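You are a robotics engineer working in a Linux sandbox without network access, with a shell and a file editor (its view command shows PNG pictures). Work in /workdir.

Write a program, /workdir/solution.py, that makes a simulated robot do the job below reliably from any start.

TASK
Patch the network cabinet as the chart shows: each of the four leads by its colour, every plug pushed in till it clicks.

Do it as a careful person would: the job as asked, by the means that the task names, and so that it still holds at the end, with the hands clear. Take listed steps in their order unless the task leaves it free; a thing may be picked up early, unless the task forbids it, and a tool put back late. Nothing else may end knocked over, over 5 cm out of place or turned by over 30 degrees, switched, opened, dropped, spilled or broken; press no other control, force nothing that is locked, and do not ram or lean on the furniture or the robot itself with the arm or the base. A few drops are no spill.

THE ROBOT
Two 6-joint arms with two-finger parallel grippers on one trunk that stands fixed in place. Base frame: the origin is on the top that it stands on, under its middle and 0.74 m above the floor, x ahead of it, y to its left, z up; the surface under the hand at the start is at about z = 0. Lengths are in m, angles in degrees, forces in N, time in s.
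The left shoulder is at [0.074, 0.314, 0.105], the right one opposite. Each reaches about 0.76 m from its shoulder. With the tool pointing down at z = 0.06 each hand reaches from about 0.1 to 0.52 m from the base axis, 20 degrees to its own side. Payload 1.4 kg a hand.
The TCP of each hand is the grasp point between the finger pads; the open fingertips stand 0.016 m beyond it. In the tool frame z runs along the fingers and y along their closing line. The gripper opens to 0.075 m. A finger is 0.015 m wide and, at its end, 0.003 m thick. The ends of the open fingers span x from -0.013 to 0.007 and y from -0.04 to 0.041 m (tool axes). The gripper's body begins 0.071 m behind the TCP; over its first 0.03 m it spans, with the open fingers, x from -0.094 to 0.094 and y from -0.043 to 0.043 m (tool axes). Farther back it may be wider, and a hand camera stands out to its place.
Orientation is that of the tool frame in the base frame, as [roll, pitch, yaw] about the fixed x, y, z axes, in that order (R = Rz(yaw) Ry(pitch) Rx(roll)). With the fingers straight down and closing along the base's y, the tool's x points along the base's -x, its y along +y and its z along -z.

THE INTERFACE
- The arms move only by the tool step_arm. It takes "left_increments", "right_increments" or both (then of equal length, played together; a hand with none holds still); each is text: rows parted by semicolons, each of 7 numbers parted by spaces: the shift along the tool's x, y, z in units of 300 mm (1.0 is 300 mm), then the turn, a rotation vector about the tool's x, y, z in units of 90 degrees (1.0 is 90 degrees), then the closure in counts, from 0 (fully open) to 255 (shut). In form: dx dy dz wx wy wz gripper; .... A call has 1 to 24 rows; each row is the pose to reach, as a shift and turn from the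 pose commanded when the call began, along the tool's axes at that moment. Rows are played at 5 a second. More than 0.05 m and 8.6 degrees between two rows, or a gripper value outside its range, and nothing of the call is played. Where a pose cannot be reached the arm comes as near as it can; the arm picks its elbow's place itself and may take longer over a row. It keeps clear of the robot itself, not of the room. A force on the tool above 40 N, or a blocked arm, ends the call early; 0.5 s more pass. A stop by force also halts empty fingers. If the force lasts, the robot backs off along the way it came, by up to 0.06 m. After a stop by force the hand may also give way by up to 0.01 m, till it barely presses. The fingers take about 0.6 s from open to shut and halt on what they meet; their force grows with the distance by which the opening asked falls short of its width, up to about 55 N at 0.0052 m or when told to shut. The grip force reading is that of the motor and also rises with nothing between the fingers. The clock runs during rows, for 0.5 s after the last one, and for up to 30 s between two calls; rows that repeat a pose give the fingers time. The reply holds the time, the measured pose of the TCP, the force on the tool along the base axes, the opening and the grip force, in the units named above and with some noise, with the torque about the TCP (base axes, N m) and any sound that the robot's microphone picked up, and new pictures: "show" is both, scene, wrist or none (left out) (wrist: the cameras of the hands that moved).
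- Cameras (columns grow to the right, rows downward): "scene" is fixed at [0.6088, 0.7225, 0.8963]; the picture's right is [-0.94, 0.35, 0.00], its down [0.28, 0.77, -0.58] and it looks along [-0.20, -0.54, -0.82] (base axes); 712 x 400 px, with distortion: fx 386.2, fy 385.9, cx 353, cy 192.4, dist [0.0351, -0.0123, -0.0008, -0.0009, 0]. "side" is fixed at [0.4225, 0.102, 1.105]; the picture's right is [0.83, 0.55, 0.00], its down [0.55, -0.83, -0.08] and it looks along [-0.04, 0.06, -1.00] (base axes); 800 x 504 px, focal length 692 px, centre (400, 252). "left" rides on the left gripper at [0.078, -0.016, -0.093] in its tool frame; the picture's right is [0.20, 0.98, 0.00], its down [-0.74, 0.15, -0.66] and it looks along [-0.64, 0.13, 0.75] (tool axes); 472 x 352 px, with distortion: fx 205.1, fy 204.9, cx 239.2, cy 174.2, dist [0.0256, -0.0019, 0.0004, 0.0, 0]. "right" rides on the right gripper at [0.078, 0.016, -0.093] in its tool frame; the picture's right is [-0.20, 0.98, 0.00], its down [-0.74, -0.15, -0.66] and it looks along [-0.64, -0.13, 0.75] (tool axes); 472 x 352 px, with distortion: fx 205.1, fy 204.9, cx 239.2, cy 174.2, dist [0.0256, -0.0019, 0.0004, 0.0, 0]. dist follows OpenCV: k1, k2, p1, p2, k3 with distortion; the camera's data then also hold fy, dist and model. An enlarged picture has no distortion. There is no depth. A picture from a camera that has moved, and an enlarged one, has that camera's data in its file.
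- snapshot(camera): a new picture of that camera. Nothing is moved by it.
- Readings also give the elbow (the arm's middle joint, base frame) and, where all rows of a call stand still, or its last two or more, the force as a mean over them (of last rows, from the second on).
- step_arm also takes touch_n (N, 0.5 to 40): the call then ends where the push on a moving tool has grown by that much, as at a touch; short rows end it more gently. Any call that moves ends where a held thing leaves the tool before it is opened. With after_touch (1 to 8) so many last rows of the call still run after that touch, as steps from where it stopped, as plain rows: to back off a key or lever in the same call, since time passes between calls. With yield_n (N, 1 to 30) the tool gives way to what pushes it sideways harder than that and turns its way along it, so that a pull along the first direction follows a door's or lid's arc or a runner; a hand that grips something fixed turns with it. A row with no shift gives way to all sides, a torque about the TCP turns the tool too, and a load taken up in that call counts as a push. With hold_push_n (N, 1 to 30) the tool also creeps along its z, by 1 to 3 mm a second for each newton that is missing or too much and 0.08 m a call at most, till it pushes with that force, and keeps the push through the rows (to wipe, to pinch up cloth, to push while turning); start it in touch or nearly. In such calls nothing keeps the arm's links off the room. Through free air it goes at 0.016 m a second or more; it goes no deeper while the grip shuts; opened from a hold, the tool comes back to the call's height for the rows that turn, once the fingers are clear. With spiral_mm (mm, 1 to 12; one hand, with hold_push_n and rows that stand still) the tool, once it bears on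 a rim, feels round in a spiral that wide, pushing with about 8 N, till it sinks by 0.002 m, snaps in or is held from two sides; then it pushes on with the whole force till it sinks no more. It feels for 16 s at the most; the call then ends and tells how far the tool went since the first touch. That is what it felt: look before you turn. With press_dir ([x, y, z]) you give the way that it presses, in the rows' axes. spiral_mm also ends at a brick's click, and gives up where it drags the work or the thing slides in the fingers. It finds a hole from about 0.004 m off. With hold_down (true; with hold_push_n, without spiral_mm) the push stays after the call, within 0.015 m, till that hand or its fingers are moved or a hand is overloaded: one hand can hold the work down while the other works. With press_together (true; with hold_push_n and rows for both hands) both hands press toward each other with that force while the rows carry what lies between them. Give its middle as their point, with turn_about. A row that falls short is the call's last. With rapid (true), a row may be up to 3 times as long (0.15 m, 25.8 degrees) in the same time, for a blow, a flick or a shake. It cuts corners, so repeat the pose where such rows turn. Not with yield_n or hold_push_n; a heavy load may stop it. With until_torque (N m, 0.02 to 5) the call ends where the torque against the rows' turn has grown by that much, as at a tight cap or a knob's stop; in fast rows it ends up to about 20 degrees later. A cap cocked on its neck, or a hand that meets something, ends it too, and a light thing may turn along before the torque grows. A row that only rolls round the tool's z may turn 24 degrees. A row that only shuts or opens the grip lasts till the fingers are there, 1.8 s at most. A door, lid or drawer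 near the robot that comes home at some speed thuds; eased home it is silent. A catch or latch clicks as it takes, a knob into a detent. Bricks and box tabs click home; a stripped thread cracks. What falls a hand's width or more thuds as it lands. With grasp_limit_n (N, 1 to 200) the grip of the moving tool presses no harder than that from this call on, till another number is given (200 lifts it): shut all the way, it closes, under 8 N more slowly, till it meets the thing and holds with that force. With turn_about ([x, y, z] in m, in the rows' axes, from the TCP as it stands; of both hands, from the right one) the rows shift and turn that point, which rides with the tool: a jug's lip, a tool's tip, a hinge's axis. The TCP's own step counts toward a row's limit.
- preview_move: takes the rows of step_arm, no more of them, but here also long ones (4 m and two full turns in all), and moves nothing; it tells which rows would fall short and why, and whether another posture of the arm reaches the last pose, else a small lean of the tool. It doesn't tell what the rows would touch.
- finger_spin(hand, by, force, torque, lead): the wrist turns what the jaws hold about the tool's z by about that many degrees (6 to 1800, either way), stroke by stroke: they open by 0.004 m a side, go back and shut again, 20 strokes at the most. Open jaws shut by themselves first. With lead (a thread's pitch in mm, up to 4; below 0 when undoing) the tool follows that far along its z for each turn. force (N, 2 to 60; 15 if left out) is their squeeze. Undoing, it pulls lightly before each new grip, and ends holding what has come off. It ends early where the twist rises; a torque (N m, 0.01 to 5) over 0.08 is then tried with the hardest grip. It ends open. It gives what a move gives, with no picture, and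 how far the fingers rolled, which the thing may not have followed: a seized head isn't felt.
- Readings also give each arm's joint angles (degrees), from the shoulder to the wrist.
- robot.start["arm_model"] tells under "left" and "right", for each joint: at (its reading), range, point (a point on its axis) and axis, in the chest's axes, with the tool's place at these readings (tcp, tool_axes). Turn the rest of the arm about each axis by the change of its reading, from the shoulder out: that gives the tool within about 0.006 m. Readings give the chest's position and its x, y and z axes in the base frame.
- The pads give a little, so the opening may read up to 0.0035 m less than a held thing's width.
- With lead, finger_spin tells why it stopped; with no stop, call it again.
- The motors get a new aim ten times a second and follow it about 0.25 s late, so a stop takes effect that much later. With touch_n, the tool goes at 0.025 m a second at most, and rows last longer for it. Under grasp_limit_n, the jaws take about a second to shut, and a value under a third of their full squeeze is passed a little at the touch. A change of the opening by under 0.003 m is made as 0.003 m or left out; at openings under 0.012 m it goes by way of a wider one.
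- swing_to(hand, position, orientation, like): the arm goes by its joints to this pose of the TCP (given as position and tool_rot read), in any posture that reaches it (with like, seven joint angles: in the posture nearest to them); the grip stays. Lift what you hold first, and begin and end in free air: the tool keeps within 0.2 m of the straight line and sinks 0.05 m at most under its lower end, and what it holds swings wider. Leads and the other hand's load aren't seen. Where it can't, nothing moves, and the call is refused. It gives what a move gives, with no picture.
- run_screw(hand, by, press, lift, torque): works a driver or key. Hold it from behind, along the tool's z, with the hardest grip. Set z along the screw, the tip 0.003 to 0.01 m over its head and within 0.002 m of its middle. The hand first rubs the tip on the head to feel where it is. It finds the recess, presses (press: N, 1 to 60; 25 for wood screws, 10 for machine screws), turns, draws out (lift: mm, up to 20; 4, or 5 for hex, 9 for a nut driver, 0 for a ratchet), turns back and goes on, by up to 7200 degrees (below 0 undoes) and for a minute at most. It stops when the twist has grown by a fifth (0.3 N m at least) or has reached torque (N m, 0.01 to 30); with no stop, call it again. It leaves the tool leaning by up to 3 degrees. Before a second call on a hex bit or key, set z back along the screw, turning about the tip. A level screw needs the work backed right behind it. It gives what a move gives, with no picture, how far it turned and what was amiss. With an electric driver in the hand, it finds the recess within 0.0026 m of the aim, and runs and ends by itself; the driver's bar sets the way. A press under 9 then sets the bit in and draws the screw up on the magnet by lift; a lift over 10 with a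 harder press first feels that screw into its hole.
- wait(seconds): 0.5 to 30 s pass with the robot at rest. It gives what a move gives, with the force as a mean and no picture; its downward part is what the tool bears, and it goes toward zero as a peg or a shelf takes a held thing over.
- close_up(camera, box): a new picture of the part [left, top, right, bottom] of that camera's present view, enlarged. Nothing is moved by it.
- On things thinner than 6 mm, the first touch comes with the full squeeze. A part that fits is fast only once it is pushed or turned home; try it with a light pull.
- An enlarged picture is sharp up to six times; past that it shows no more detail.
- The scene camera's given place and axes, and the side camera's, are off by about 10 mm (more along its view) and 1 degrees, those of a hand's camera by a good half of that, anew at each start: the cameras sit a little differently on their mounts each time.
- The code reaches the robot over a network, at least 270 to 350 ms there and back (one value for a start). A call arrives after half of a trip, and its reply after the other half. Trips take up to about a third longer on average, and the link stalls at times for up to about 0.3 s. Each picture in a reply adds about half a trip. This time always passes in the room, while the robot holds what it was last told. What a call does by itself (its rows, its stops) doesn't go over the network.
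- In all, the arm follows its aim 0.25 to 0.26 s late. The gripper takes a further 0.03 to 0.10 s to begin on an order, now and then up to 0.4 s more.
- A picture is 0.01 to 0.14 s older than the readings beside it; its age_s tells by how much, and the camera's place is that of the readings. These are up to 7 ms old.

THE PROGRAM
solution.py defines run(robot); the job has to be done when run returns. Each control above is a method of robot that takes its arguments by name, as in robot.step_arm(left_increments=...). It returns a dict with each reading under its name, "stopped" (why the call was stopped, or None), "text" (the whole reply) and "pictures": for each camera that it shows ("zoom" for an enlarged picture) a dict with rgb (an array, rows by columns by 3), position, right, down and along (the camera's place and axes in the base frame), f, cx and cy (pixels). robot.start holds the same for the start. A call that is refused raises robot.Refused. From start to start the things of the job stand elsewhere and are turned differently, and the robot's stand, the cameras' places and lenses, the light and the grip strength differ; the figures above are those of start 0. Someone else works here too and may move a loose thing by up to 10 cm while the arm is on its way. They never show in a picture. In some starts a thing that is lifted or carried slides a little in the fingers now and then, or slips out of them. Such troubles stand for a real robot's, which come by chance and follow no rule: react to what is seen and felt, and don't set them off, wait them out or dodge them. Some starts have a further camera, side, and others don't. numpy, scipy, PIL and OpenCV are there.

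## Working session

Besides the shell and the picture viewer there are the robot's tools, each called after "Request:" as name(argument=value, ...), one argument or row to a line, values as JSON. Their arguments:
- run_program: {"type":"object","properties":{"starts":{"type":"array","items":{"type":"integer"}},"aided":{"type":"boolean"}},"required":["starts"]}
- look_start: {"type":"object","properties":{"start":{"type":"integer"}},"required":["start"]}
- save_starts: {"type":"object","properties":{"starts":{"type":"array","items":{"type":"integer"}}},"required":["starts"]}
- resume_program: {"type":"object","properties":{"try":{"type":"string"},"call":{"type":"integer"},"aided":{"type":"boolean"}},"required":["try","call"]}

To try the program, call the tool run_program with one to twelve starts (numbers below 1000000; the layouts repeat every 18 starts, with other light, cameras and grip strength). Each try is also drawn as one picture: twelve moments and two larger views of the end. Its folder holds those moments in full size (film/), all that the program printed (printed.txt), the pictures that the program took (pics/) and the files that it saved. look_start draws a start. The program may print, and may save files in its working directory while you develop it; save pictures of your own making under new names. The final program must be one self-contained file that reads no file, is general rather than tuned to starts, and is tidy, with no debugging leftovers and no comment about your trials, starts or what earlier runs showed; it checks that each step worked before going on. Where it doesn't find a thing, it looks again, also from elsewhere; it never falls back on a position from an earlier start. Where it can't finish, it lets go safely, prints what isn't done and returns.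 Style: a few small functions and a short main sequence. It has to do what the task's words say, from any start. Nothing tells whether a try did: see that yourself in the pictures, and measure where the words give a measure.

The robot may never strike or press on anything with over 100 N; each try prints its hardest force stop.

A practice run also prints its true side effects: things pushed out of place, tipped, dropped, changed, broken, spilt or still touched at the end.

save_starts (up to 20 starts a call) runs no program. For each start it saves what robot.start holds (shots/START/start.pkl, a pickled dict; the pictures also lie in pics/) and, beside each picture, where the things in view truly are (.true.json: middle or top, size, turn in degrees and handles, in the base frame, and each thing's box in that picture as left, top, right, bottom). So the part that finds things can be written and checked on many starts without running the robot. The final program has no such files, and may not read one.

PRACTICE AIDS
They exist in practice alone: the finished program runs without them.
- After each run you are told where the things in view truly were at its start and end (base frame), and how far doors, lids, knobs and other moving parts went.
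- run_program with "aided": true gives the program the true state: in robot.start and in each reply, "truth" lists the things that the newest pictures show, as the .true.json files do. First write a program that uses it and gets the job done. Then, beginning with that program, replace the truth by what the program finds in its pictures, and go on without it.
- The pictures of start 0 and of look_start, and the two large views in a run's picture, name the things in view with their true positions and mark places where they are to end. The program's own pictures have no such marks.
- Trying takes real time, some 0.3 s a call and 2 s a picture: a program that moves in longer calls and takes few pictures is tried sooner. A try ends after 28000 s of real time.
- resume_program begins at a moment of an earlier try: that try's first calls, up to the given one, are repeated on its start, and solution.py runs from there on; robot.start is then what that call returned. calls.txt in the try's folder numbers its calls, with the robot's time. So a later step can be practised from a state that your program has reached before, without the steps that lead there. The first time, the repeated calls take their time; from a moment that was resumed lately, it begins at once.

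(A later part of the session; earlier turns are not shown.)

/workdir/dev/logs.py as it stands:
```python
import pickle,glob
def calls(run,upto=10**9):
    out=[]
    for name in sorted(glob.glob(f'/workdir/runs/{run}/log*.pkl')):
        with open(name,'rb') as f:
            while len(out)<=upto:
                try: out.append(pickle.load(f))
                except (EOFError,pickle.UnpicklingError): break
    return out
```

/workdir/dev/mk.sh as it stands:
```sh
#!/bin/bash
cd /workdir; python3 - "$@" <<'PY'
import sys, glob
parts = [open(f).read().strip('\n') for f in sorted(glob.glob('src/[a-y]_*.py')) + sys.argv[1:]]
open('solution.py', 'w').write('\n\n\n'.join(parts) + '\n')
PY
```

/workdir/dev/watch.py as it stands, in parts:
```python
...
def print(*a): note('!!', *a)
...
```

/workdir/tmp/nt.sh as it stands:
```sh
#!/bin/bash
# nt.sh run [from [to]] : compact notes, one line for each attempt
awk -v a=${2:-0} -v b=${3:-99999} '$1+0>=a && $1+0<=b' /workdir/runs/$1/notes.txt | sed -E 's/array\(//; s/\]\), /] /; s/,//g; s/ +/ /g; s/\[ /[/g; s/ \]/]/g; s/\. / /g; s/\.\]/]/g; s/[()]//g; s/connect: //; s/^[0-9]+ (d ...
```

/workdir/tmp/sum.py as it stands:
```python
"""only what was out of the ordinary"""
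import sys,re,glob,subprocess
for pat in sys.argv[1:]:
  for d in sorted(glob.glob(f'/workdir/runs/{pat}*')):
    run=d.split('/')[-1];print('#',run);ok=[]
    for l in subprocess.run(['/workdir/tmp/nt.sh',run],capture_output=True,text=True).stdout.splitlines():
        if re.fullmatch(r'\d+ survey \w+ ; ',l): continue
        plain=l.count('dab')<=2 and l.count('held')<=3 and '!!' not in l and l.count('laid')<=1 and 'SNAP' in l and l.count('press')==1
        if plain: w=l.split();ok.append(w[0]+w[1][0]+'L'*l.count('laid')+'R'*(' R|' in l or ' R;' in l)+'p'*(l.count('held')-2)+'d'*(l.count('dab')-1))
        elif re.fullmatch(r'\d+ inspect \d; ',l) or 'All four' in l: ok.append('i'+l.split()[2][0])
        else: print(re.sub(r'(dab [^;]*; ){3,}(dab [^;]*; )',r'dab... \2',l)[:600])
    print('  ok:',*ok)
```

Request:
run_program(
  starts=[73,78,79,85,86,75,88,89,74,76,77,80],
  aided=true,
)

```text
start 73: the program ran to its end; ended at 848 s after 832 calls; force stops 0; side effects: none; picture: runs/062_start73/film.png
truly, at the start (base frame, m): yellow lead middle [0.273, -0.112, 0.003]; yellow plug middle [0.164, -0.132, 0.006], turned -68.0 degrees; green lead middle [0.22, 0.038, 0.003]; green plug middle [0.116, 0.001, 0.006], turned -59.0 degrees; green plug middle [0.139, -0.037, 0.006], turned -59.0 degrees; red lead middle [0.327, -0.628, 0.003]; red plug middle [0.219, -0.605, 0.006], turned -91.0 degrees; red plug middle [0.219, -0.649, 0.006], turned -91.0 degrees; black lead middle [0.162, -0.645, 0.003]; black plug middle [0.077, -0.579, 0.006], turned -83.0 degrees; black plug middle [0.082, -0.623, 0.006], turned -83.0 degrees; patch chart middle [0.499, -0.332, 0.133], turned -98.0 degrees; network cabinet middle [0.241, -0.385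, 0.021], turned -99.0 degrees
truly, at the end (base frame, m): yellow lead middle [0.272, -0.272, 0.156]; yellow plug middle [0.216, -0.289, 0.055], turned -100.0 degrees; yellow plug middle [0.303, -0.281, 0.055], turned -99.0 degrees; green lead middle [0.301, -0.324, 0.092]; green plug middle [0.207, -0.343, 0.055], turned -99.0 degrees; green plug middle [0.288, -0.373, 0.055], turned -99.0 degrees; red lead middle [0.273, -0.451, 0.119]; red plug middle [0.281, -0.417, 0.055], turned -100.0 degrees; red plug middle [0.198, -0.399, 0.055], turned -100.0 degrees; black lead middle [0.224, -0.529, 0.063]; black plug middle [0.269, -0.491, 0.057], turned -100.0 degrees; black plug middle [0.188, -0.463, 0.057], turned -99.0 degrees; network cabinet middle [0.24, -0.385, 0.021], turned -99.0 degrees; patch chart middle [0.499, -0.332, 0.133], turned -98.0 degrees

start 78: the program ran to its end; ended at 955 s after 816 calls; force stops 0; side effects: none; picture: runs/062_start78/film.png
truly, at the start (base frame, m): yellow lead middle [0.259, 0.083, 0.003]; yellow plug middle [0.211, -0.014, 0.006], turned -18.0 degrees; yellow plug middle [0.253, -0.028, 0.006], turned -18.0 degrees; green lead middle [0.186, 0.133, 0.003]; green plug middle [0.108, 0.055, 0.006], turned -33.0 degrees; green plug middle [0.144, 0.03, 0.006], turned -33.0 degrees; red lead middle [0.515, -0.288, 0.003]; red plug middle [0.45, -0.38, 0.006], turned -14.0 degrees; red plug middle [0.492, -0.391, 0.006], turned -14.0 degrees; black lead middle [0.567, -0.458, 0.003]; black plug middle [0.479, -0.52, 0.006], turned -43.0 degrees; black plug middle [0.511, -0.55, 0.006], turned -43.0 degrees; network cabinet middle [0.335, -0.213, 0.021], turned -44.0 degrees; patch chart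 middle [0.496, 0.024, 0.133], turned -55.0 degrees
truly, at the end (base frame, m): yellow lead middle [0.31, -0.174, 0.116]; yellow plug middle [0.243, -0.179, 0.055], turned 136.0 degrees; yellow plug middle [0.286, -0.103, 0.055], turned -46.0 degrees; green lead middle [0.327, -0.129, 0.104]; green plug middle [0.282, -0.217, 0.055], turned -44.0 degrees; green plug middle [0.352, -0.167, 0.055], turned -44.0 degrees; red lead middle [0.398, -0.23, 0.112]; red plug middle [0.385, -0.199, 0.055], turned -45.0 degrees; red plug middle [0.321, -0.256, 0.055], turned -45.0 degrees; black lead middle [0.414, -0.269, 0.155]; black plug middle [0.438, -0.251, 0.057], turned -44.0 degrees; black plug middle [0.368, -0.301, 0.058], turned 45.0 degrees; network cabinet middle [0.335, -0.213, 0.021], turned -44.0 degrees; patch chart middle [0.496, 0.024, 0.133], turned -55.0 degrees

start 79: the program ran to its end; ended at 860 s after 781 calls; force stops 0; side effects: none; picture: runs/062_start79/film.png
truly, at the start (base frame, m): yellow lead middle [0.259, 0.102, 0.003]; yellow plug middle [0.179, 0.027, 0.006], turned -35.0 degrees; yellow plug middle [0.215, 0.001, 0.006], turned -35.0 degrees; green lead middle [0.152, 0.183, 0.003]; green plug middle [0.055, 0.13, 0.006], turned -50.0 degrees; green plug middle [0.084, 0.097, 0.006], turned -50.0 degrees; red lead middle [0.387, -0.294, 0.003]; red plug middle [0.297, -0.294, 0.006], turned -20.0 degrees; red plug middle [0.338, -0.309, 0.006], turned -20.0 degrees; black lead middle [0.742, -0.297, 0.003]; black plug middle [0.634, -0.286, 0.006], turned -84.0 degrees; black plug middle [0.638, -0.329, 0.006], turned -84.0 degrees; network cabinet middle [0.374, -0.114, 0.021], turned -47.0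 degrees; patch chart middle [0.587, 0.089, 0.133], turned -37.0 degrees
truly, at the end (base frame, m): yellow lead middle [0.343, -0.054, 0.138]; yellow plug middle [0.284, -0.076, 0.055], turned 135.0 degrees; yellow plug middle [0.33, -0.002, 0.056], turned -48.0 degrees; green lead middle [0.362, -0.051, 0.145]; green plug middle [0.321, -0.116, 0.055], turned -46.0 degrees; green plug middle [0.394, -0.069, 0.055], turned -46.0 degrees; red lead middle [0.411, -0.181, 0.066]; red plug middle [0.425, -0.103, 0.055], turned -47.0 degrees; red plug middle [0.359, -0.156, 0.055], turned -47.0 degrees; black lead middle [0.45, -0.17, 0.153]; black plug middle [0.475, -0.157, 0.056], turned -47.0 degrees; black plug middle [0.404, -0.204, 0.056], turned 43.0 degrees; network cabinet middle [0.374, -0.114, 0.021], turned -47.0 degrees

start 85: the program ran to its end; ended at 1172 s after 602 calls; force stops 0; side effects: none; picture: runs/062_start85/film.png
truly, at the start (base frame, m): yellow lead middle [0.411, 0.289, 0.005]; yellow plug middle [0.32, 0.359, 0.006], turned -116.0 degrees; yellow plug middle [0.307, 0.312, 0.006], turned -121.0 degrees; green lead middle [0.404, 0.336, 0.003]; green plug middle [0.403, 0.444, 0.006], turned -164.0 degrees; green plug middle [0.36, 0.438, 0.006], turned -170.0 degrees; red lead middle [0.123, -0.012, 0.003]; red plug middle [0.085, 0.091, 0.006], turned -148.0 degrees; red plug middle [0.048, 0.068, 0.006], turned -148.0 degrees; black lead middle [0.194, -0.198, 0.003]; black plug middle [0.122, -0.117, 0.006], turned -127.0 degrees; black plug middle [0.096, -0.152, 0.006], turned -127.0 degrees; network cabinet middle [0.308, 0.108, 0.021], turned -135.0 degrees; patch chart middle [0.577, 0.011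, 0.133], turned -136.0 degrees
truly, at the end (base frame, m): yellow lead middle [0.409, 0.232, 0.016]; yellow plug middle [0.341, 0.313, 0.007], turned -46.0 degrees; yellow plug middle [0.327, 0.303, 0.007], turned -161.0 degrees; green lead middle [0.387, 0.12, 0.093]; green plug middle [0.305, 0.161, 0.055], turned -134.0 degrees; green plug middle [0.354, 0.091, 0.055], turned -135.0 degrees; red lead middle [0.285, -0.045, 0.079]; red plug middle [0.322, 0.058, 0.055], turned -135.0 degrees; red plug middle [0.155, -0.095, 0.006], turned -72.0 degrees; black lead middle [0.194, -0.198, 0.003]; black plug middle [0.122, -0.117, 0.006], turned -127.0 degrees; black plug middle [0.096, -0.152, 0.006], turned -127.0 degrees; network cabinet middle [0.308, 0.108, 0.021], turned -135.0 degrees

start 86: the program ran to its end; ended at 843 s after 759 calls; force stops 0; side effects: none; picture: runs/062_start86/film.png
truly, at the start (base frame, m): yellow lead middle [0.233, 0.081, 0.003]; yellow plug middle [0.127, 0.048, 0.006], turned -61.0 degrees; yellow plug middle [0.149, 0.01, 0.006], turned -61.0 degrees; green lead middle [0.216, 0.271, 0.003]; green plug middle [0.132, 0.199, 0.006], turned -38.0 degrees; green plug middle [0.167, 0.172, 0.006], turned -38.0 degrees; red lead middle [0.524, -0.25, 0.003]; red plug middle [0.47, -0.345, 0.006], turned -18.0 degrees; red plug middle [0.512, -0.359, 0.006], turned -18.0 degrees; black lead middle [0.521, -0.344, 0.006]; black plug middle [0.426, -0.399, 0.006], turned -37.0 degrees; black plug middle [0.461, -0.426, 0.006], turned -37.0 degrees; network cabinet middle [0.349, -0.112, 0.021], turned -71.0 degrees; patch chart middle [0.642, 0.043, 0.133], turned -53.0 degrees
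truly, at the end (base frame, m): yellow lead middle [0.324, -0.006, 0.158]; yellow plug middle [0.282, -0.04, 0.055], turned -71.0 degrees; yellow plug middle [0.355, 0.008, 0.055], turned -70.0 degrees; green lead middle [0.375, -0.057, 0.122]; green plug middle [0.3, -0.092, 0.055], turned -71.0 degrees; green plug middle [0.386, -0.079, 0.055], turned -71.0 degrees; red lead middle [0.325, -0.113, 0.135]; red plug middle [0.318, -0.144, 0.055], turned -72.0 degrees; red plug middle [0.4, -0.121, 0.055], turned -70.0 degrees; black lead middle [0.395, -0.211, 0.148]; black plug middle [0.425, -0.192, 0.056], turned -71.0 degrees; black plug middle [0.34, -0.205, 0.056], turned 19.0 degrees; network cabinet middle [0.349, -0.112, 0.021], turned -71.0 degrees

start 75: the program ran to its end; ended at 740 s after 665 calls; force stops 0; side effects: none; picture: runs/062_start75/film.png
truly, at the start (base frame, m): yellow lead middle [0.514, 0.333, 0.014]; yellow plug middle [0.475, 0.434, 0.006], turned -149.0 degrees; yellow plug middle [0.437, 0.412, 0.006], turned -149.0 degrees; green lead middle [0.59, 0.28, 0.003]; green plug middle [0.573, 0.389, 0.006], turned -160.0 degrees; green plug middle [0.532, 0.374, 0.006], turned -160.0 degrees; red lead middle [0.245, -0.013, 0.003]; red plug middle [0.165, 0.062, 0.006], turned -122.0 degrees; red plug middle [0.142, 0.025, 0.006], turned -122.0 degrees; black lead middle [0.234, -0.196, 0.003]; black plug middle [0.207, -0.091, 0.006], turned -154.0 degrees; black plug middle [0.167, -0.11, 0.006], turned -154.0 degrees; network cabinet middle [0.4, 0.191, 0.021], turned -135.0 degrees; patch chart middle [0.699, 0.007, 0.133], turned -141.0 degrees
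truly, at the end (base frame, m): yellow lead middle [0.49, 0.254, 0.152]; yellow plug middle [0.51, 0.239, 0.055], turned 45.0 degrees; yellow plug middle [0.436, 0.283, 0.055], turned 45.0 degrees; green lead middle [0.468, 0.2, 0.111]; green plug middle [0.446, 0.173, 0.055], turned -133.0 degrees; green plug middle [0.397, 0.244, 0.055], turned 44.0 degrees; red lead middle [0.362, 0.17, 0.1]; red plug middle [0.414, 0.141, 0.055], turned -136.0 degrees; red plug middle [0.358, 0.205, 0.055], turned -135.0 degrees; black lead middle [0.349, 0.113, 0.154]; black plug middle [0.362, 0.089, 0.057], turned -133.0 degrees; black plug middle [0.313, 0.158, 0.057], turned -44.0 degrees; network cabinet middle [0.4, 0.191, 0.021], turned -135.0 degrees

start 88: the program ran to its end; ended at 846 s after 695 calls; force stops 0; side effects: none; picture: runs/062_start88/film.png
truly, at the start (base frame, m): yellow lead middle [0.186, 0.061, 0.003]; yellow plug middle [0.113, -0.021, 0.006], turned -30.0 degrees; yellow plug middle [0.151, -0.044, 0.006], turned -30.0 degrees; green lead middle [0.301, 0.169, 0.003]; green plug middle [0.194, 0.145, 0.006], turned -66.0 degrees; green plug middle [0.211, 0.105, 0.006], turned -66.0 degrees; red lead middle [0.595, -0.279, 0.004]; red plug middle [0.527, -0.367, 0.006], turned -28.0 degrees; red plug middle [0.567, -0.384, 0.006], turned -26.0 degrees; black lead middle [0.511, -0.325, 0.003]; black plug middle [0.414, -0.377, 0.006], turned -51.0 degrees; black plug middle [0.443, -0.41, 0.006], turned -51.0 degrees; network cabinet middle [0.422, -0.121, 0.021], turned -56.0 degrees; patch chart middle [0.623, 0.073, 0.133], turned -42.0 degrees
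truly, at the end (base frame, m): yellow lead middle [0.367, -0.056, 0.151]; yellow plug middle [0.339, -0.069, 0.055], turned 124.0 degrees; yellow plug middle [0.397, -0.003, 0.055], turned -57.0 degrees; green lead middle [0.382, -0.125, 0.119]; green plug middle [0.448, -0.079, 0.055], turned -57.0 degrees; green plug middle [0.37, -0.114, 0.056], turned -55.0 degrees; red lead middle [0.405, -0.119, 0.138]; red plug middle [0.401, -0.16, 0.055], turned -57.0 degrees; red plug middle [0.474, -0.117, 0.055], turned -55.0 degrees; black lead middle [0.487, -0.183, 0.155]; black plug middle [0.516, -0.178, 0.058], turned -55.0 degrees; black plug middle [0.438, -0.213, 0.058], turned 34.0 degrees; network cabinet middle [0.422, -0.121, 0.021], turned -56.0 degrees

start 89: the program ran to its end; ended at 961 s after 936 calls; force stops 0; side effects: none; picture: runs/062_start89/film.png
truly, at the start (base frame, m): yellow lead middle [0.26, -0.042, 0.003]; yellow plug middle [0.157, -0.001, 0.006], turned -100.0 degrees; yellow plug middle [0.149, -0.044, 0.006], turned -100.0 degrees; green lead middle [0.238, 0.151, 0.003]; green plug middle [0.135, 0.112, 0.006], turned -58.0 degrees; green plug middle [0.158, 0.075, 0.006], turned -58.0 degrees; red lead middle [0.268, -0.538, 0.008]; red plug middle [0.171, -0.49, 0.006], turned -105.0 degrees; red plug middle [0.159, -0.532, 0.006], turned -105.0 degrees; black lead middle [0.356, -0.538, 0.003]; black plug middle [0.251, -0.565, 0.006], turned -64.0 degrees; black plug middle [0.27, -0.605, 0.006], turned -64.0 degrees; network cabinet middle [0.255, -0.273, 0.021], turned -87.0 degrees; patch chart middle [0.55, -0.153, 0.133], turned -86.0 degrees
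truly, at the end (base frame, m): yellow lead middle [0.277, -0.11, 0.084]; yellow plug middle [0.21, -0.185, 0.055], turned -87.0 degrees; yellow plug middle [0.294, -0.158, 0.055], turned -85.0 degrees; green lead middle [0.275, -0.215, 0.148]; green plug middle [0.213, -0.24, 0.055], turned -86.0 degrees; green plug middle [0.299, -0.25, 0.055], turned -86.0 degrees; red lead middle [0.278, -0.256, 0.119]; red plug middle [0.302, -0.296, 0.055], turned -85.0 degrees; red plug middle [0.217, -0.295, 0.055], turned 92.0 degrees; black lead middle [0.278, -0.347, 0.151]; black plug middle [0.306, -0.37, 0.057], turned -85.0 degrees; black plug middle [0.222, -0.36, 0.057], turned 34.0 degrees; network cabinet middle [0.255, -0.273, 0.021], turned -87.0 degrees; patch chart middle [0.55, -0.153, 0.133], turned -86.0 degrees

start 74: the program ran to its end; ended at 1061 s after 974 calls; force stops 0; side effects: none; picture: runs/062_start74/film.png
truly, at the start (base frame, m): yellow lead middle [0.659, 0.252, 0.003]; yellow plug middle [0.589, 0.337, 0.006], turned -129.0 degrees; yellow plug middle [0.561, 0.303, 0.006], turned -129.0 degrees; green lead middle [0.554, 0.399, 0.003]; green plug middle [0.48, 0.479, 0.006], turned -130.0 degrees; green plug middle [0.452, 0.445, 0.006], turned -130.0 degrees; red lead middle [0.291, -0.029, 0.003]; red plug middle [0.206, 0.041, 0.006], turned -118.0 degrees; red plug middle [0.185, 0.002, 0.006], turned -118.0 degrees; black lead middle [0.188, -0.117, 0.003]; black plug middle [0.123, -0.03, 0.006], turned -132.0 degrees; black plug middle [0.094, -0.063, 0.006], turned -132.0 degrees; network cabinet middle [0.403, 0.156, 0.021], turned -119.0 degrees; patch chart middle [0.648, -0.027, 0.133],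 turned -145.0 degrees
truly, at the end (base frame, m): yellow lead middle [0.47, 0.25, 0.157]; yellow plug middle [0.412, 0.254, 0.055], turned -119.0 degrees; yellow plug middle [0.496, 0.232, 0.055], turned -119.0 degrees; green lead middle [0.394, 0.151, 0.14]; green plug middle [0.385, 0.205, 0.055], turned 62.0 degrees; green plug middle [0.452, 0.151, 0.055], turned -120.0 degrees; red lead middle [0.411, 0.079, 0.096]; red plug middle [0.431, 0.112, 0.055], turned -119.0 degrees; red plug middle [0.359, 0.157, 0.056], turned -119.0 degrees; black lead middle [0.366, 0.06, 0.154]; black plug middle [0.395, 0.047, 0.057], turned -118.0 degrees; black plug middle [0.328, 0.1, 0.058], turned -28.0 degrees; network cabinet middle [0.403, 0.156, 0.021], turned -119.0 degrees

start 76: the program ran to its end; ended at 1031 s after 1018 calls; force stops 1, the hardest at 42 N; side effects: none; picture: runs/062_start76/film.png
truly, at the start (base frame, m): yellow lead middle [0.348, -0.021, 0.003]; yellow plug middle [0.261, 0.047, 0.006], turned -116.0 degrees; yellow plug middle [0.241, 0.007, 0.006], turned -116.0 degrees; green lead middle [0.47, 0.075, 0.003]; green plug middle [0.383, 0.136, 0.006], turned -122.0 degrees; green plug middle [0.36, 0.099, 0.006], turned -122.0 degrees; red lead middle [0.356, -0.504, 0.003]; red plug middle [0.249, -0.476, 0.006], turned -93.0 degrees; red plug middle [0.247, -0.52, 0.006], turned -93.0 degrees; black lead middle [0.228, -0.429, 0.003]; black plug middle [0.122, -0.449, 0.006], turned -67.0 degrees; black plug middle [0.139, -0.49, 0.006], turned -67.0 degrees; network cabinet middle [0.297, -0.218, 0.021], turned -113.0 degrees; patch chart middle [0.59, -0.179, 0.133], turned -93.0 degrees
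truly, at the end (base frame, m): yellow lead middle [0.388, -0.08, 0.085]; yellow plug middle [0.296, -0.118, 0.055], turned -113.0 degrees; yellow plug middle [0.383, -0.132, 0.055], turned -111.0 degrees; green lead middle [0.366, -0.164, 0.072]; green plug middle [0.274, -0.17, 0.055], turned -113.0 degrees; green plug middle [0.346, -0.217, 0.055], turned -112.0 degrees; red lead middle [0.294, -0.212, 0.146]; red plug middle [0.328, -0.259, 0.055], turned -111.0 degrees; red plug middle [0.253, -0.22, 0.055], turned 66.0 degrees; black lead middle [0.299, -0.333, 0.065]; black plug middle [0.228, -0.281, 0.057], turned 157.0 degrees; black plug middle [0.299, -0.327, 0.057], turned -113.0 degrees; network cabinet middle [0.297, -0.218, 0.021], turned -113.0 degrees; patch chart middle [0.59, -0.179, 0.133], turned -93.0 degrees

start 77: the program ran to its end; ended at 841 s after 743 calls; force stops 0; side effects: none; picture: runs/062_start77/film.png
truly, at the start (base frame, m): yellow lead middle [0.208, -0.05, 0.003]; yellow plug middle [0.129, -0.127, 0.006], turned -34.0 degrees; yellow plug middle [0.165, -0.152, 0.006], turned -34.0 degrees; green lead middle [0.163, 0.137, 0.003]; green plug middle [0.126, 0.033, 0.006], turned -8.0 degrees; green plug middle [0.17, 0.026, 0.006], turned -8.0 degrees; red lead middle [0.68, -0.257, 0.003]; red plug middle [0.589, -0.312, 0.006], turned -54.0 degrees; red plug middle [0.615, -0.348, 0.006], turned -54.0 degrees; black lead middle [0.532, -0.394, 0.003]; black plug middle [0.425, -0.424, 0.006], turned -45.0 degrees; black plug middle [0.456, -0.455, 0.006], turned -45.0 degrees; network cabinet middle [0.44, -0.16, 0.021], turned -61.0 degrees; patch chart middle [0.684, -0.021, 0.133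], turned -46.0 degrees
truly, at the end (base frame, m): yellow lead middle [0.426, -0.096, 0.136]; yellow plug middle [0.362, -0.1, 0.055], turned 120.0 degrees; yellow plug middle [0.425, -0.04, 0.055], turned -63.0 degrees; green lead middle [0.435, -0.129, 0.141]; green plug middle [0.388, -0.149, 0.056], turned -61.0 degrees; green plug middle [0.47, -0.121, 0.055], turned -61.0 degrees; red lead middle [0.509, -0.194, 0.12]; red plug middle [0.491, -0.16, 0.055], turned -61.0 degrees; red plug middle [0.415, -0.197, 0.055], turned -62.0 degrees; black lead middle [0.526, -0.286, 0.1]; black plug middle [0.527, -0.226, 0.058], turned -61.0 degrees; black plug middle [0.447, -0.253, 0.057], turned -62.0 degrees; network cabinet middle [0.44, -0.16, 0.021], turned -61.0 degrees; patch chart middle [0.684, -0.021, 0.133], turned -46.0 degrees

start 80: the program ran to its end; ended at 1185 s after 1420 calls; force stops 0; side effects: none; picture: runs/062_start80/film.png
truly, at the start (base frame, m): yellow lead middle [0.602, 0.276, 0.003]; yellow plug middle [0.563, 0.38, 0.006], turned -148.0 degrees; yellow plug middle [0.526, 0.356, 0.006], turned -148.0 degrees; green lead middle [0.635, 0.496, 0.003]; green plug middle [0.544, 0.558, 0.006], turned -113.0 degrees; green plug middle [0.527, 0.517, 0.006], turned -113.0 degrees; red lead middle [0.26, 0.013, 0.003]; red plug middle [0.191, 0.099, 0.006], turned -130.0 degrees; red plug middle [0.163, 0.065, 0.006], turned -130.0 degrees; black lead middle [0.14, 0.0, 0.003]; black plug middle [0.094, 0.098, 0.006], turned -143.0 degrees; black plug middle [0.059, 0.072, 0.006], turned -143.0 degrees; network cabinet middle [0.401, 0.185, 0.021], turned -129.0 degrees; patch chart middle [0.67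, 0.078, 0.133], turned -141.0 degrees
truly, at the end (base frame, m): yellow lead middle [0.486, 0.264, 0.156]; yellow plug middle [0.428, 0.28, 0.055], turned -129.0 degrees; yellow plug middle [0.507, 0.243, 0.055], turned -129.0 degrees; green lead middle [0.465, 0.202, 0.122]; green plug middle [0.393, 0.237, 0.055], turned -129.0 degrees; green plug middle [0.448, 0.171, 0.055], turned -129.0 degrees; red lead middle [0.388, 0.112, 0.109]; red plug middle [0.42, 0.137, 0.056], turned -130.0 degrees; red plug middle [0.357, 0.194, 0.055], turned -129.0 degrees; black lead middle [0.339, 0.067, 0.134]; black plug middle [0.373, 0.079, 0.057], turned -129.0 degrees; black plug middle [0.317, 0.144, 0.058], turned -39.0 degrees; network cabinet middle [0.401, 0.185, 0.021], turned -129.0 degrees
```

```bash
cd /workdir; dev/mk.sh; python3 tmp/sum.py 062 | cut -c1-520
```

```text
# 062_start73
553 yellow UPLINK; 566 grasp [-206 -7 5] az -20; 583 held 91 R|0+90; 586 pivot -80 -14 43 8; 595 held 28 R|8+20; mouth [-1.3 0 -1.3] lean 28; dab [0.8 0.1 -8.4]; press [1 -1 -13] SNAP; 630 !! the way is blocked; 
  ok: 55g 126g 238r 309r 478y i6 639b 725b i8
# 062_start74
  ok: 53g 128gLR 273r 344rL 637y 725yRd 813b 889bd i8
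# 062_start75
  ok: 49g 123gR 203r 275r 355yR 428yR 499b 576b i8
# 062_start76
499 black DC OUT; 520 grasp [283 -69 5] az 46; 535 held 93|0+90; 685 !! there is no room to turn the plug; 701 laid [280 0 0]; 
811 black POWER; 831 grasp [183 18 9] az 35 cost 8 0 0 -8 -6 28; 846 held 71|0+73; 848 pivot 70 0 50 8; 859 held 38|8+31; mouth [-12.1 1.3 -4.5] lean 38; dab... dab [-5.9 -0.2 0.3]; 930 held 42|38+4; 952 pivot 80 14 50 8; 963 held 43|8+35; 965 pivot 70 0 50 8; 978 held 28|8+26; mouth [-2.8 0.5 -2.8] lean 27; dab [-0.2 0.2 -5.3]; press [-0 -0 -9] SNAP; 
  ok: 53g 122g 189r 259rR 356y 429yR i6 723b i8
# 062_start77
  ok: 57g 131gL 268r 344r 411y 491yRd 572bd 666b i8
# 062_start78
384 yellow LINE IN; 398 grasp [-203 74 8] az 37 cost 4 0 0 0 -6 21; 410 !! the fingers do not get down to the plug; 
419 yellow LINE IN; 440 grasp [-189 78 7] az 29 cost 47 0 0 0 -27 21; 453 !! the fingers have missed the plug; 
  ok: 53g 122gL 247r 319r i4 i4 462yL 582yR 649b 728bd i8
# 062_start79
  ok: 57g 129g 196r 295r 402y 476yRd 554bLd 699b i8
# 062_start80
129 green 1; 141 !! the plug is gone or cannot be reached; 148 !! inspect: the arm was stopped on its way; 
148 green 1; 705 SHIFTED; 705 !! no free plug lay so that it could be taken; 
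910 red 2; 947 !! the plug does not stay where it is seen; 
956 red 2; 993 !! the plug does not stay where it is seen; 
  ok: 49g i1 714gL 834r i3 i3 1005rL 1114y 1186yR 1258b 1346b i8
# 062_start85
340 red 2; 359 grasp [164 29 16] az 28 cost 43 0 0 0 0 0; 396 grasp [170 34 9] az 24 cost 49 194 -10 0 8 28; 491 laid [260 30 0]; 491 SHIFTED; 491 !! no free plug lay so that it could be taken; 
499 red 2; 499 SHIFTED; 499 !! no free plug lay so that it could be taken; 
507 red 2; 507 SHIFTED; 507 !! no free plug lay so that it could be taken; 512 !! let_go: the arm would meet the robot itself; 512 !! inspect: the way is blocked; 
512 red 2; 512 SHIFTED; 512 !! no free plug lay so that it could be taken; 514 !! line: the arm would meet the robot itself; 517 !! let_go: the arm would meet the robot itself; 517 !! inspect: the way is blocked; 
517 red 2; 517 SHIFTED; 517 !! no free plug lay so that it could be taken; 519 !! line: the arm would meet the robot itself; 522 !! let_go: the arm would meet the robot itself; 522 !! inspect: the way is blocked; 
522 red 2; 522 SHIFTED; 522 !! no free plug lay so that it could be taken; 524 !! line: the arm would meet the robot itself; 527 !! let_go: the arm would meet the robot itself; 527 !! inspect: the way is blocked; 
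527 yellow LINE IN; 527 SHIFTED; 527 !! no free plug lay so that it could be taken; 529 !! line: the arm would meet the robot itself; 532 !! let_go: the arm would meet the robot itself; 532 !! inspect: the way is blocked; 
532 yellow LINE IN; 532 SHIFTED; 532 !! no free plug lay so that it could be taken; 534 !! line: the arm would meet the robot itself; 537 !! let_go: the arm would meet the robot itself; 537 !! inspect: the way is blocked; 
537 yellow LINE IN; 537 SHIFTED; 537 !! no free plug lay so that it could be taken; 539 !! line: the arm would meet the robot itself; 542 !! let_go: the arm would meet the robot itself; 542 !! inspect: the way is blocked; 
542 yellow LINE IN; 542 SHIFTED; 542 !! no free plug lay so that it could be taken; 544 !! line: the arm would meet the robot itself; 547 !! let_go: the arm would meet the robot itself; 547 !! inspect: the way is blocked; 
547 yellow LINE IN; 547 SHIFTED; 547 !! no free plug lay so that it could be taken; 549 !! line: the arm would meet the robot itself; 552 !! let_go: the arm would meet the robot itself; 552 !! inspect: the way is blocked; 
552 yellow LINE IN; 552 SHIFTED; 552 !! no free plug lay so that it could be taken; 554 !! line: the arm would meet the robot itself; 557 !! let_go: the arm would meet the robot itself; 557 !! inspect: the way is blocked; 
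557 yellow UPLINK; 557 SHIFTED; 557 !! no free plug lay so that it could be taken; 559 !! line: the arm would meet the robot itself; 562 !! let_go: the arm would meet the robot itself; 562 !! inspect: the way is blocked; 
562 yellow UPLINK; 562 SHIFTED; 562 !! no free plug lay so that it could be taken; 564 !! line: the arm would meet the robot itself; 567 !! let_go: the arm would meet the robot itself; 567 !! inspect: the way is blocked; 
567 yellow UPLINK; 567 SHIFTED; 567 !! no free plug lay so that it could be taken; 569 !! line: the arm would meet the robot itself; 572 !! let_go: the arm would meet the robot itself; 572 !! inspect: the way is blocked; 
572 yellow UPLINK; 572 SHIFTED; 572 !! no free plug lay so that it could be taken; 574 !! line: the arm would meet the robot itself; 577 !! let_go: the arm would meet the robot itself; 577 !! inspect: the way is blocked; 
577 yellow UPLINK; 577 SHIFTED; 577 !! no free plug lay so that it could be taken; 579 !! line: the arm would meet the robot itself; 582 !! let_go: the arm would meet the robot itself; 582 !! inspect: the way is blocked; 
582 yellow UPLINK; 582 SHIFTED; 582 !! no free plug lay so that it could be taken; 584 !! line: the arm would meet the robot itself; 587 !! let_go: the arm would meet the robot itself; 587 !! inspect: the way is blocked; 
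587 black DC OUT; 587 CRASH File "solution.py" line 1589 in attempted;  step*arguments;  ~~~~^^^^^^^^^^^^;  File "solution.py" line 1724 in connect;  notecolour name; W['n'] = W.get'n' 0 + 1; assert W['n'] < W.get'cap' 15;  ^^^^^^^^^^^^^^^^^^^^^^^^^; AssertionError; ; 
  ok: 53g 127gL 251r i3 i3
# 062_start86
620 black POWER; 633 grasp [247 54 13] az 56; 660 !! the plug does not sit well in the fingers; 675 laid [240 -0 0]; 
  ok: 55g 129g 198r 271rLR 393y 468yR 543b i7 680b i8
# 062_start88
  ok: 57g 134gRd 212r 295rR 371y 446yRd 524b 621b i8
# 062_start89
359 red 2; 374 grasp [189 -1 9] az 35; 411 !! the plug is not flat between the fingers; 425 laid [220 -0 0]; 
676 black DC OUT; 705 grasp [293 -20 5] az 22; 722 held 94|0+90; 745 pivot 110 0 36 -14; 757 held 13|-14+34; mouth [3.8 -1.2 4] lean 12; dab [1.5 -0.5 -0.4]; dab [3.5 0.2 0]; dab [-1.3 1.2 -4.2]; press [1 2 -10] SNAP; 
  ok: 61g 131g 255rd i3 430rR 522y 596yR 806bp i8
```

```bash
cd /workdir && cat tmp/l.sh; cat tmp/pv.py; tmp/l.sh 062_start85 340 530 | cut -c1-220
```

```text
#!/bin/bash
python /workdir/tmp/lg.py $@ | sed -E 's/ +/ /g; s/\[ /[/g'
"""pv.py run cols width call... : the pictures of these calls (nearest earlier call with a picture; f: fixed camera; +: next later)"""
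import sys;sys.path[:0]=['/workdir/dev','/workdir/tmp']
from logs import calls;from mont import mont;import cv2,numpy as np
ims=[];run=sys.argv[1]
for a in sys.argv[4:]:
    if a.startswith('0') and '_' in a: run=a;continue
    fixed='f' in a;i=int(a.rstrip('f+'));L=calls(run,i+60)
    while not(isinstance(L[i][2],dict) and L[i][2].get('pictures') and (L[i][1].get('camera') in('side','scene'))==fixed): i+=1 if '+' in a else -1
    im=np.ascontiguousarray(list(L[i][2]['pictures'].values())[0]['rgb'][...,::-1]);cv2.putText(im,str(i),(3,18),0,.7,(255,0,255),2);ims.append(im)
mont(ims,'/workdir/tmp/m.png',int(sys.argv[2]),int(sys.argv[3]))
340 [25 31 90] is [26 32 89] F [1 -1 -2] 28.4 
343 [13 -95 225] is [14 -94 225] F [0 2 2] 28.4 
350 [166 31 58] is [167 30 60] F [-1 -4 -1] 0.0 
356 [165 26 63] is [166 26 63] F [1 4 1] 0.0 
361 [164 29 53] is [165 28 55] F [0 0 3] 0.0 
362 [164 29 41] is [165 28 43] F [0 1 2] 0.0 
363 [162 29 39] is [164 28 40] F [0 1 1] 0.0 
365 [162 29 35] is [163 28 37] F [1 0 1] 0.0 
366 [162 29 32] is [163 29 34] F [0 0 1] 0.0 
367 [162 29 28] is [164 28 30] F [0 0 1] 0.0 
368 [162 29 25] is [164 28 27] F [0 0 2] 0.0 
369 [162 29 22] is [164 28 24] F [1 0 1] 0.0 
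370 [162 29 18] is [164 28 21] F [1 2 3] 0.0 
371 [162 29 15] is [164 28 19] F [0 2 6] 0.0 
372 [162 29 13] is [164 29 18] F [0 0 8] 0.0 
373 [162 29 11] is [164 29 17] F [0 4 14] 0.0 
374 [203 39 11] is [202 41 12] F [-2 -4 0] 0.0 
375 grasp=200 [203 39 11] is [202 41 12] F [-2 -4 0] 28.1 
376 [203 39 46] is [202 40 44] F [0 1 -1] 28.1 
379 [155 -127 225] is [156 -126 226] F [-1 2 3] 28.1 
386 [169 37 41] is [170 36 42] F [-1 -2 1] 20.9 
393 [173 25 42] is [172 25 43] F [1 1 1] 28.1 
398 [175 25 33] is [176 25 34] F [-1 -2 0] 28.1 
399 [174 27 21] is [175 27 22] F [1 0 2] 28.1 
400 [172 27 21] is [173 26 21] F [2 0 1] 28.1 
402 [172 27 17] is [173 26 18] F [-1 -1 0] 28.1 
403 [172 27 13] is [172 27 15] F [1 -1 2] 28.1 
404 [172 27 10] is [172 26 11] F [0 0 1] 28.1 
405 [172 27 6] is [171 27 7] F [0 0 1] 28.1 
406 [172 27 2] is [172 27 3] F [-1 -1 1] 28.1 
407 [172 27 2] is [172 27 3] F [0 0 0] 28.1 
408 [172 27 3] is [172 27 3] F [0 -1 0] 28.1 
409 grasp=50 [172 27 3] is [173 28 3] F [2 2 1] 13.6 
410 [172 27 23] is [173 27 21] F [0 0 -2] 13.6 
482 [260 30 28] is [260 30 29] F [-1 -1 2] 13.6 
484 [260 30 24] is [260 30 25] F [0 0 2] 13.6 
485 [260 30 21] is [260 30 22] F [0 1 1] 13.6 
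486 [260 30 17] is [260 30 19] F [0 1 1] 13.6 
487 [260 30 13] is [260 30 15] F [0 0 1] 13.6 
488 [260 30 9] is [260 30 11] F [0 0 1] 13.6 
489 [260 30 8] is [260 30 10] F [0 1 1] 13.6 
490 grasp=200 [260 30 8] is [260 30 10] F [-1 -1 0] 28.4 
491 [262 24 42] is [263 25 41] F [0 0 -3] 28.4 
492 [262 24 57] is [263 25 56] F [-2 -1 -2] 28.4 
494 grasp=200 [263 25 61] is [263 26 59] F [0 1 0] 28.4 
495 [265 19 95] is [265 20 93] F [-1 1 -2] 28.4 
497 [265 19 95] is [264 19 94] F [0 1 1] 28.4 
500 [265 19 110] is [265 20 108] F [0 0 -2] 28.4 
502 grasp=200 [265 20 115] is [266 19 114] F [-2 -2 -1] 28.4 
503 [268 14 149] is [268 15 150] F [-4 -3 -2] 28.4 
505 [268 14 149] is [268 15 150] F [-3 -2 -2] 28.4 
508 [268 14 164] is [268 14 165] F [-3 -2 -2] 28.4 
510 grasp=200 [268 14 170] is [268 14 170] F [-1 0 -2] 28.4 
511 [295 33 211] is [278 18 192] F [-2 -2 -3] 28.4 row 3 (row 3: the arm would meet the other arm; short by 0.01 m and 2.0 degrees)
513 [292 34 208] is [277 19 191] F [-3 -3 -2] 28.4 row 1 (row 1: the arm would meet the other arm; short by 0.009 m and 2.0 degrees)
515 grasp=200 [279 21 189] is [278 20 190] F [0 0 0] 28.4 
516 [310 43 236] is [277 18 191] F [-4 -4 -3] 28.4 row 1 (row 1: the arm would meet the other arm; short by 0.01 m and 2.0 degrees)
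518 [292 34 208] is [275 18 190] F [0 0 1] 28.4 row 1 (row 1: the arm would meet the other arm; short by 0.009 m and 2.0 degrees)
520 grasp=200 [279 21 189] is [277 19 189] F [3 1 3] 28.4 
521 [310 43 236] is [277 17 190] F [0 2 2] 28.4 row 1 (row 1: the arm would meet the other arm; short by 0.01 m and 2.0 degrees)
523 [292 34 208] is [277 19 190] F [1 2 3] 28.4 row 1 (row 1: the arm would meet the other arm; short by 0.01 m and 2.0 degrees)
525 grasp=200 [279 21 189] is [277 19 189] F [-2 -3 -2] 28.4 
526 [310 43 236] is [275 17 191] F [3 2 3] 28.4 row 1 (row 1: the arm would meet the other arm; short by 0.009 m and 2.0 degrees)
528 [292 34 208] is [276 18 190] F [-5 -4 -5] 28.4 row 1 (row 1: the arm would meet the other arm; short by 0.01 m and 2.0 degrees)
530 grasp=200 [279 21 189] is [277 19 189] F [-3 -3 -3] 28.4 
[-90 21 62 88 83 113]
```

```bash
cd /workdir && cat > tmp/q1.py <<'E'
import sys;sys.path[:0]=['/workdir/dev','/workdir/tmp']
from logs import calls
import re
run,a,b=sys.argv[1],int(sys.argv[2]),int(sys.argv[3])
L=calls(run,b+1)
for i in range(a,min(b,len(L))):
    n,kw,o=L[i]
    t=o['text'] if isinstance(o,dict) else str(o)
    if n=='preview_move': print(i,n,re.sub(r'\s+',' ',t)[:170])
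    elif n in('step_arm','swing_to'): print(i,n,o.get('left_joint angles'),o.get('right_joint angles'),o['stopped'])
    else: print(i,n,kw.get('camera'))
E
python3 tmp/q1.py 062_start85 476 514; python3 tmp/pv.py 062_start85 2 640 380f 491+ 2>&1 | tail -1; ls runs/062_start85/film | head -20
```

```text
476 preview_move left hand would fall short: row 12, 13, 14, 15, 16 (row 12: joint 4 at its end (1 is at the shoulder); short by 0.026 m and 316.0 degrees; another posture of the arm reac
477 preview_move left hand would fall short: row 12, 13, 14, 15, 16 (row 12: joint 4 at its end (1 is at the shoulder); short by 0.024 m and 287.0 degrees; another posture of the arm reac
478 preview_move left hand would fall short: row 13, 14, 15, 16, 17, 18, 19, 20 (row 13: joint 6 at its end (1 is at the shoulder); short by 0.007 m and 145.0 degrees; another posture of 
479 preview_move left hand would fall short: row 12, 13, 14, 15, 16, 17, 18, 19 (row 12: joint 6 at its end (1 is at the shoulder); short by 0.004 m and 143.0 degrees; another posture of 
480 preview_move every row is in reach
481 preview_move every row is in reach
482 step_arm [87.1, 22.1, 0.0, 97.6, 54.5, 97.4, -114.2] [-59.9, -25.3, 0.0, 88.0, 86.1, 90.3, 0.3] None
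483 preview_move every row is in reach
484 step_arm [87.2, 22.4, 0.0, 98.0, 53.7, 97.4, -114.2] [-59.9, -25.3, 0.0, 88.0, 86.1, 90.3, 0.3] None
485 step_arm [87.2, 22.6, 0.0, 98.4, 53.2, 97.4, -114.2] [-59.9, -25.3, 0.0, 88.0, 86.1, 90.3, 0.3] None
486 step_arm [87.3, 22.9, 0.0, 98.9, 52.4, 97.4, -114.2] [-59.9, -25.3, 0.0, 88.0, 86.1, 90.3, 0.3] None
487 step_arm [87.3, 23.2, 0.0, 99.4, 51.6, 97.4, -114.1] [-59.9, -25.3, 0.0, 88.0, 86.1, 90.3, 0.3] None
488 step_arm [87.3, 23.4, 0.0, 100.0, 50.8, 97.4, -114.1] [-59.9, -25.3, 0.0, 88.0, 86.1, 90.3, 0.3] None
489 step_arm [87.3, 23.5, 0.0, 100.2, 50.5, 97.4, -114.1] [-59.9, -25.3, 0.0, 88.0, 86.1, 90.3, 0.3] None
490 step_arm [87.3, 23.5, 0.0, 100.2, 50.5, 97.4, -114.4] [-59.9, -25.3, 0.0, 88.0, 86.1, 90.3, 0.3] None
491 step_arm [88.0, 21.2, 0.0, 96.0, 57.1, 97.4, -114.0] [-59.9, -25.3, 0.0, 88.0, 86.1, 90.3, 0.3] None
492 step_arm [87.9, 20.5, 0.0, 93.6, 60.4, 97.4, -114.1] [-59.9, -25.3, 0.0, 88.0, 86.1, 90.3, 0.3] None
493 swing_to [87.8, 20.3, 0.0, 92.9, 61.1, 97.4, -114.1] [-59.9, -25.3, 0.0, 88.0, 86.1, 90.3, 0.3] None
494 step_arm [87.9, 20.3, 0.0, 92.9, 61.1, 97.4, -114.1] [-59.9, -25.3, 0.0, 88.0, 86.1, 90.3, 0.3] None
495 step_arm [88.6, 19.0, 0.0, 87.1, 68.4, 97.4, -113.7] [-59.9, -25.3, 0.0, 88.0, 86.1, 90.3, 0.3] None
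496 preview_move every row is in reach
497 step_arm [88.6, 18.8, 0.0, 87.2, 68.7, 97.4, -113.6] [-59.9, -25.3, 0.0, 88.0, 86.1, 90.3, 0.3] None
498 snapshot left
499 close_up left
500 step_arm [88.6, 18.8, 0.0, 83.9, 71.8, 97.4, -113.7] [-59.9, -25.3, 0.0, 88.0, 86.1, 90.3, 0.3] None
501 swing_to [88.6, 18.8, 0.0, 82.5, 73.0, 97.4, -113.7] [-59.9, -25.3, 0.0, 88.0, 86.1, 90.3, 0.3] None
502 step_arm [88.6, 18.8, 0.0, 82.5, 73.0, 97.4, -113.7] [-59.9, -25.3, 0.0, 88.0, 86.1, 90.3, 0.3] None
503 step_arm [89.3, 19.1, 0.0, 73.9, 81.4, 97.4, -113.4] [-59.9, -25.3, 0.0, 88.0, 86.1, 90.3, 0.3] None
504 preview_move every row is in reach
505 step_arm [89.3, 19.0, 0.0, 73.9, 81.4, 97.4, -113.4] [-59.9, -25.3, 0.0, 88.0, 86.1, 90.3, 0.3] None
506 snapshot left
507 close_up left
508 step_arm [89.3, 19.7, 0.0, 69.7, 84.9, 97.4, -113.4] [-59.9, -25.3, 0.0, 88.0, 86.1, 90.3, 0.3] None
509 swing_to [89.2, 19.9, 0.0, 68.3, 86.0, 97.4, -113.5] [-59.9, -25.3, 0.0, 88.0, 86.1, 90.3, 0.3] None
510 step_arm [89.2, 19.9, 0.0, 68.3, 85.9, 97.4, -113.5] [-59.9, -25.3, 0.0, 88.0, 86.1, 90.3, 0.3] None
511 step_arm [89.8, 21.1, 0.0, 61.8, 88.7, 97.4, -113.0] [-59.9, -25.2, 0.0, 88.0, 86.1, 90.3, 0.3] None
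512 swing_to [89.7, 20.8, 0.0, 62.5, 87.7, 97.4, -113.1] [-59.9, -25.2, 0.0, 88.0, 86.1, 90.3, 0.3] None
513 step_arm [89.7, 21.0, 0.0, 62.1, 88.3, 97.4, -113.0] [-59.9, -25.2, 0.0, 88.0, 86.1, 90.3, 0.3] None
00_0s.png
01_37s.png
02_75s.png
03_113s.png
04_160s.png
05_221s.png
06_338s.png
07_464s.png
08_663s.png
09_776s.png
10_987s.png
11_1172s.png
```

View /workdir/runs/062_start85/film.png

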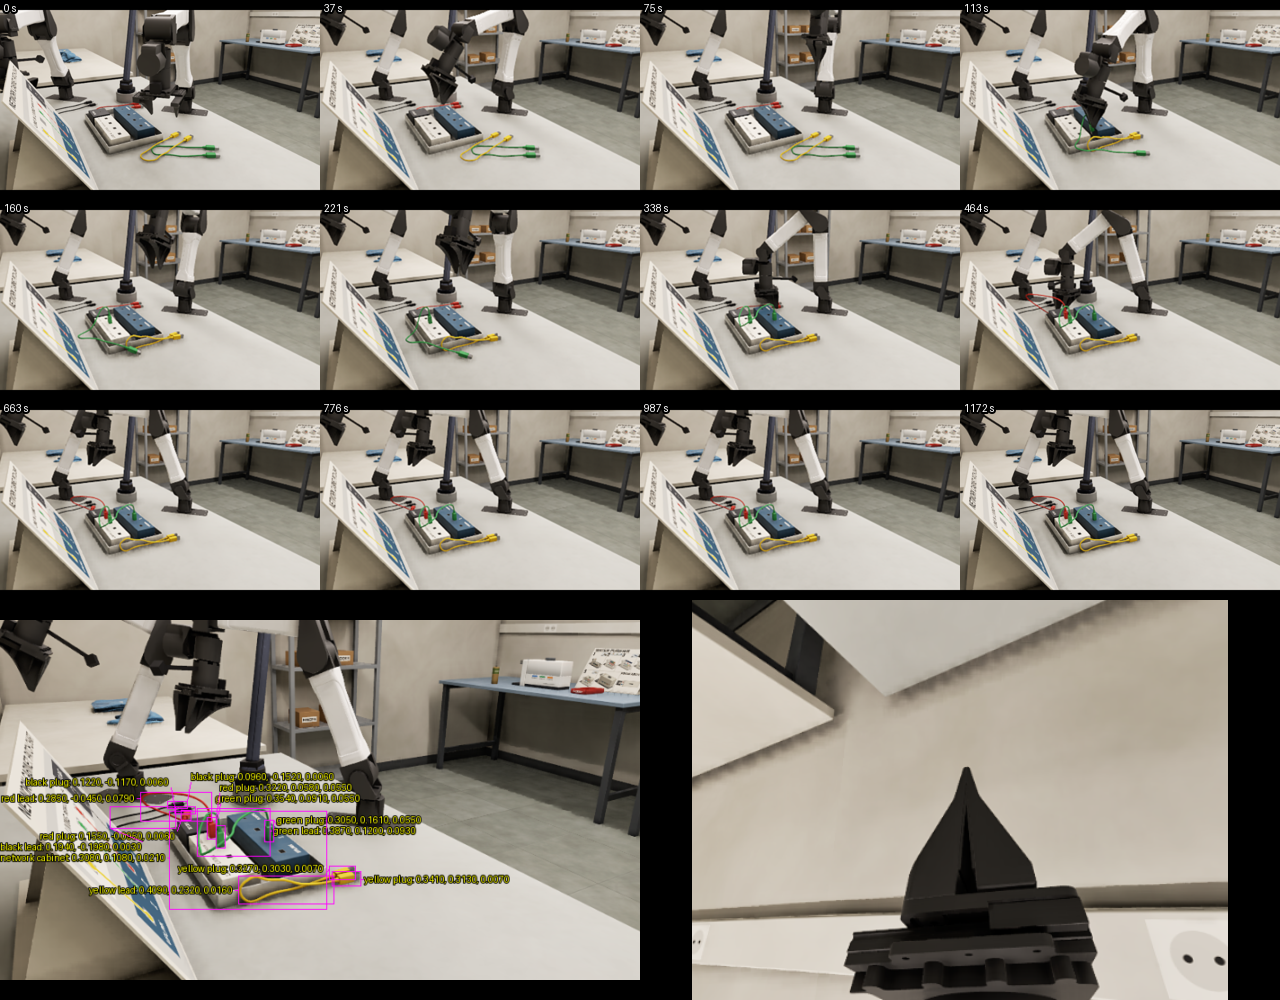

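```bash
cd /workdir && cat tmp/at.py; cat tmp/t62.py; cat dev/logs.py
```

```text
"""the program's state at a call of a run, offline; previews say yes"""
exec(open('/workdir/dev/off.py').read());exec(open('/workdir/dev/restore.py').read())
def _survey(*a): pass
class Fake:
    Refused=KeyError
    def preview_move(s,**k): return {'text':''}
def at(run,call,plugged=None):
    cell,plan=restore(Fake(),run,call,plugged);L=calls(run,call);h=cell.hand;h.adrift=False
    views=[(i,View(h,list(o['pictures'].values())[0])) for i,(n,k,o) in enumerate(L[:call+1]) if k.get('camera')==h.side and i>call-14]
    return cell,views
exec(open('/workdir/tmp/at.py').read())
import time
def show(run,call,colour,plugged=None):
    cell,views=at(run,call,plugged);whole=[v for i,v in views if v.f<250][-1];cell.view=whole;found=[]
    for spot in plug_spots(cell,whole,colour)[:3]:
        for i,v in views[::-1]:
            if v.f>250 and v.shows(spot,40):
                for p in lying_plugs(cell,v,colour,spot):
                    if all(np.linalg.norm(p.p-q)>11 for q in found):
                        found.append(p.p);cell.failed=[]
                        for k in range(3):
                            t=time.time();g,c=best_grasp(cell,p)
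                            print(run,call,cell.cabinet.local(p.p),g and (g.turn,g.lean,g.aside,g.along,g.gap,g.room,'cost %.0f %.0f'%(g.cost,c)),'%.1fs'%(time.time()-t))
                            if not g or c<15: break
                            cell.failed.append(g.pose(p))
                break
for a in sys.argv[1:]:
    r,c,k=a.split(':');show(r,int(c),k)
import pickle,glob
def calls(run,upto=10**9):
    out=[]
    for name in sorted(glob.glob(f'/workdir/runs/{run}/log*.pkl')):
        with open(name,'rb') as f:
            while len(out)<=upto:
                try: out.append(pickle.load(f))
                except (EOFError,pickle.UnpicklingError): break
    return out
```

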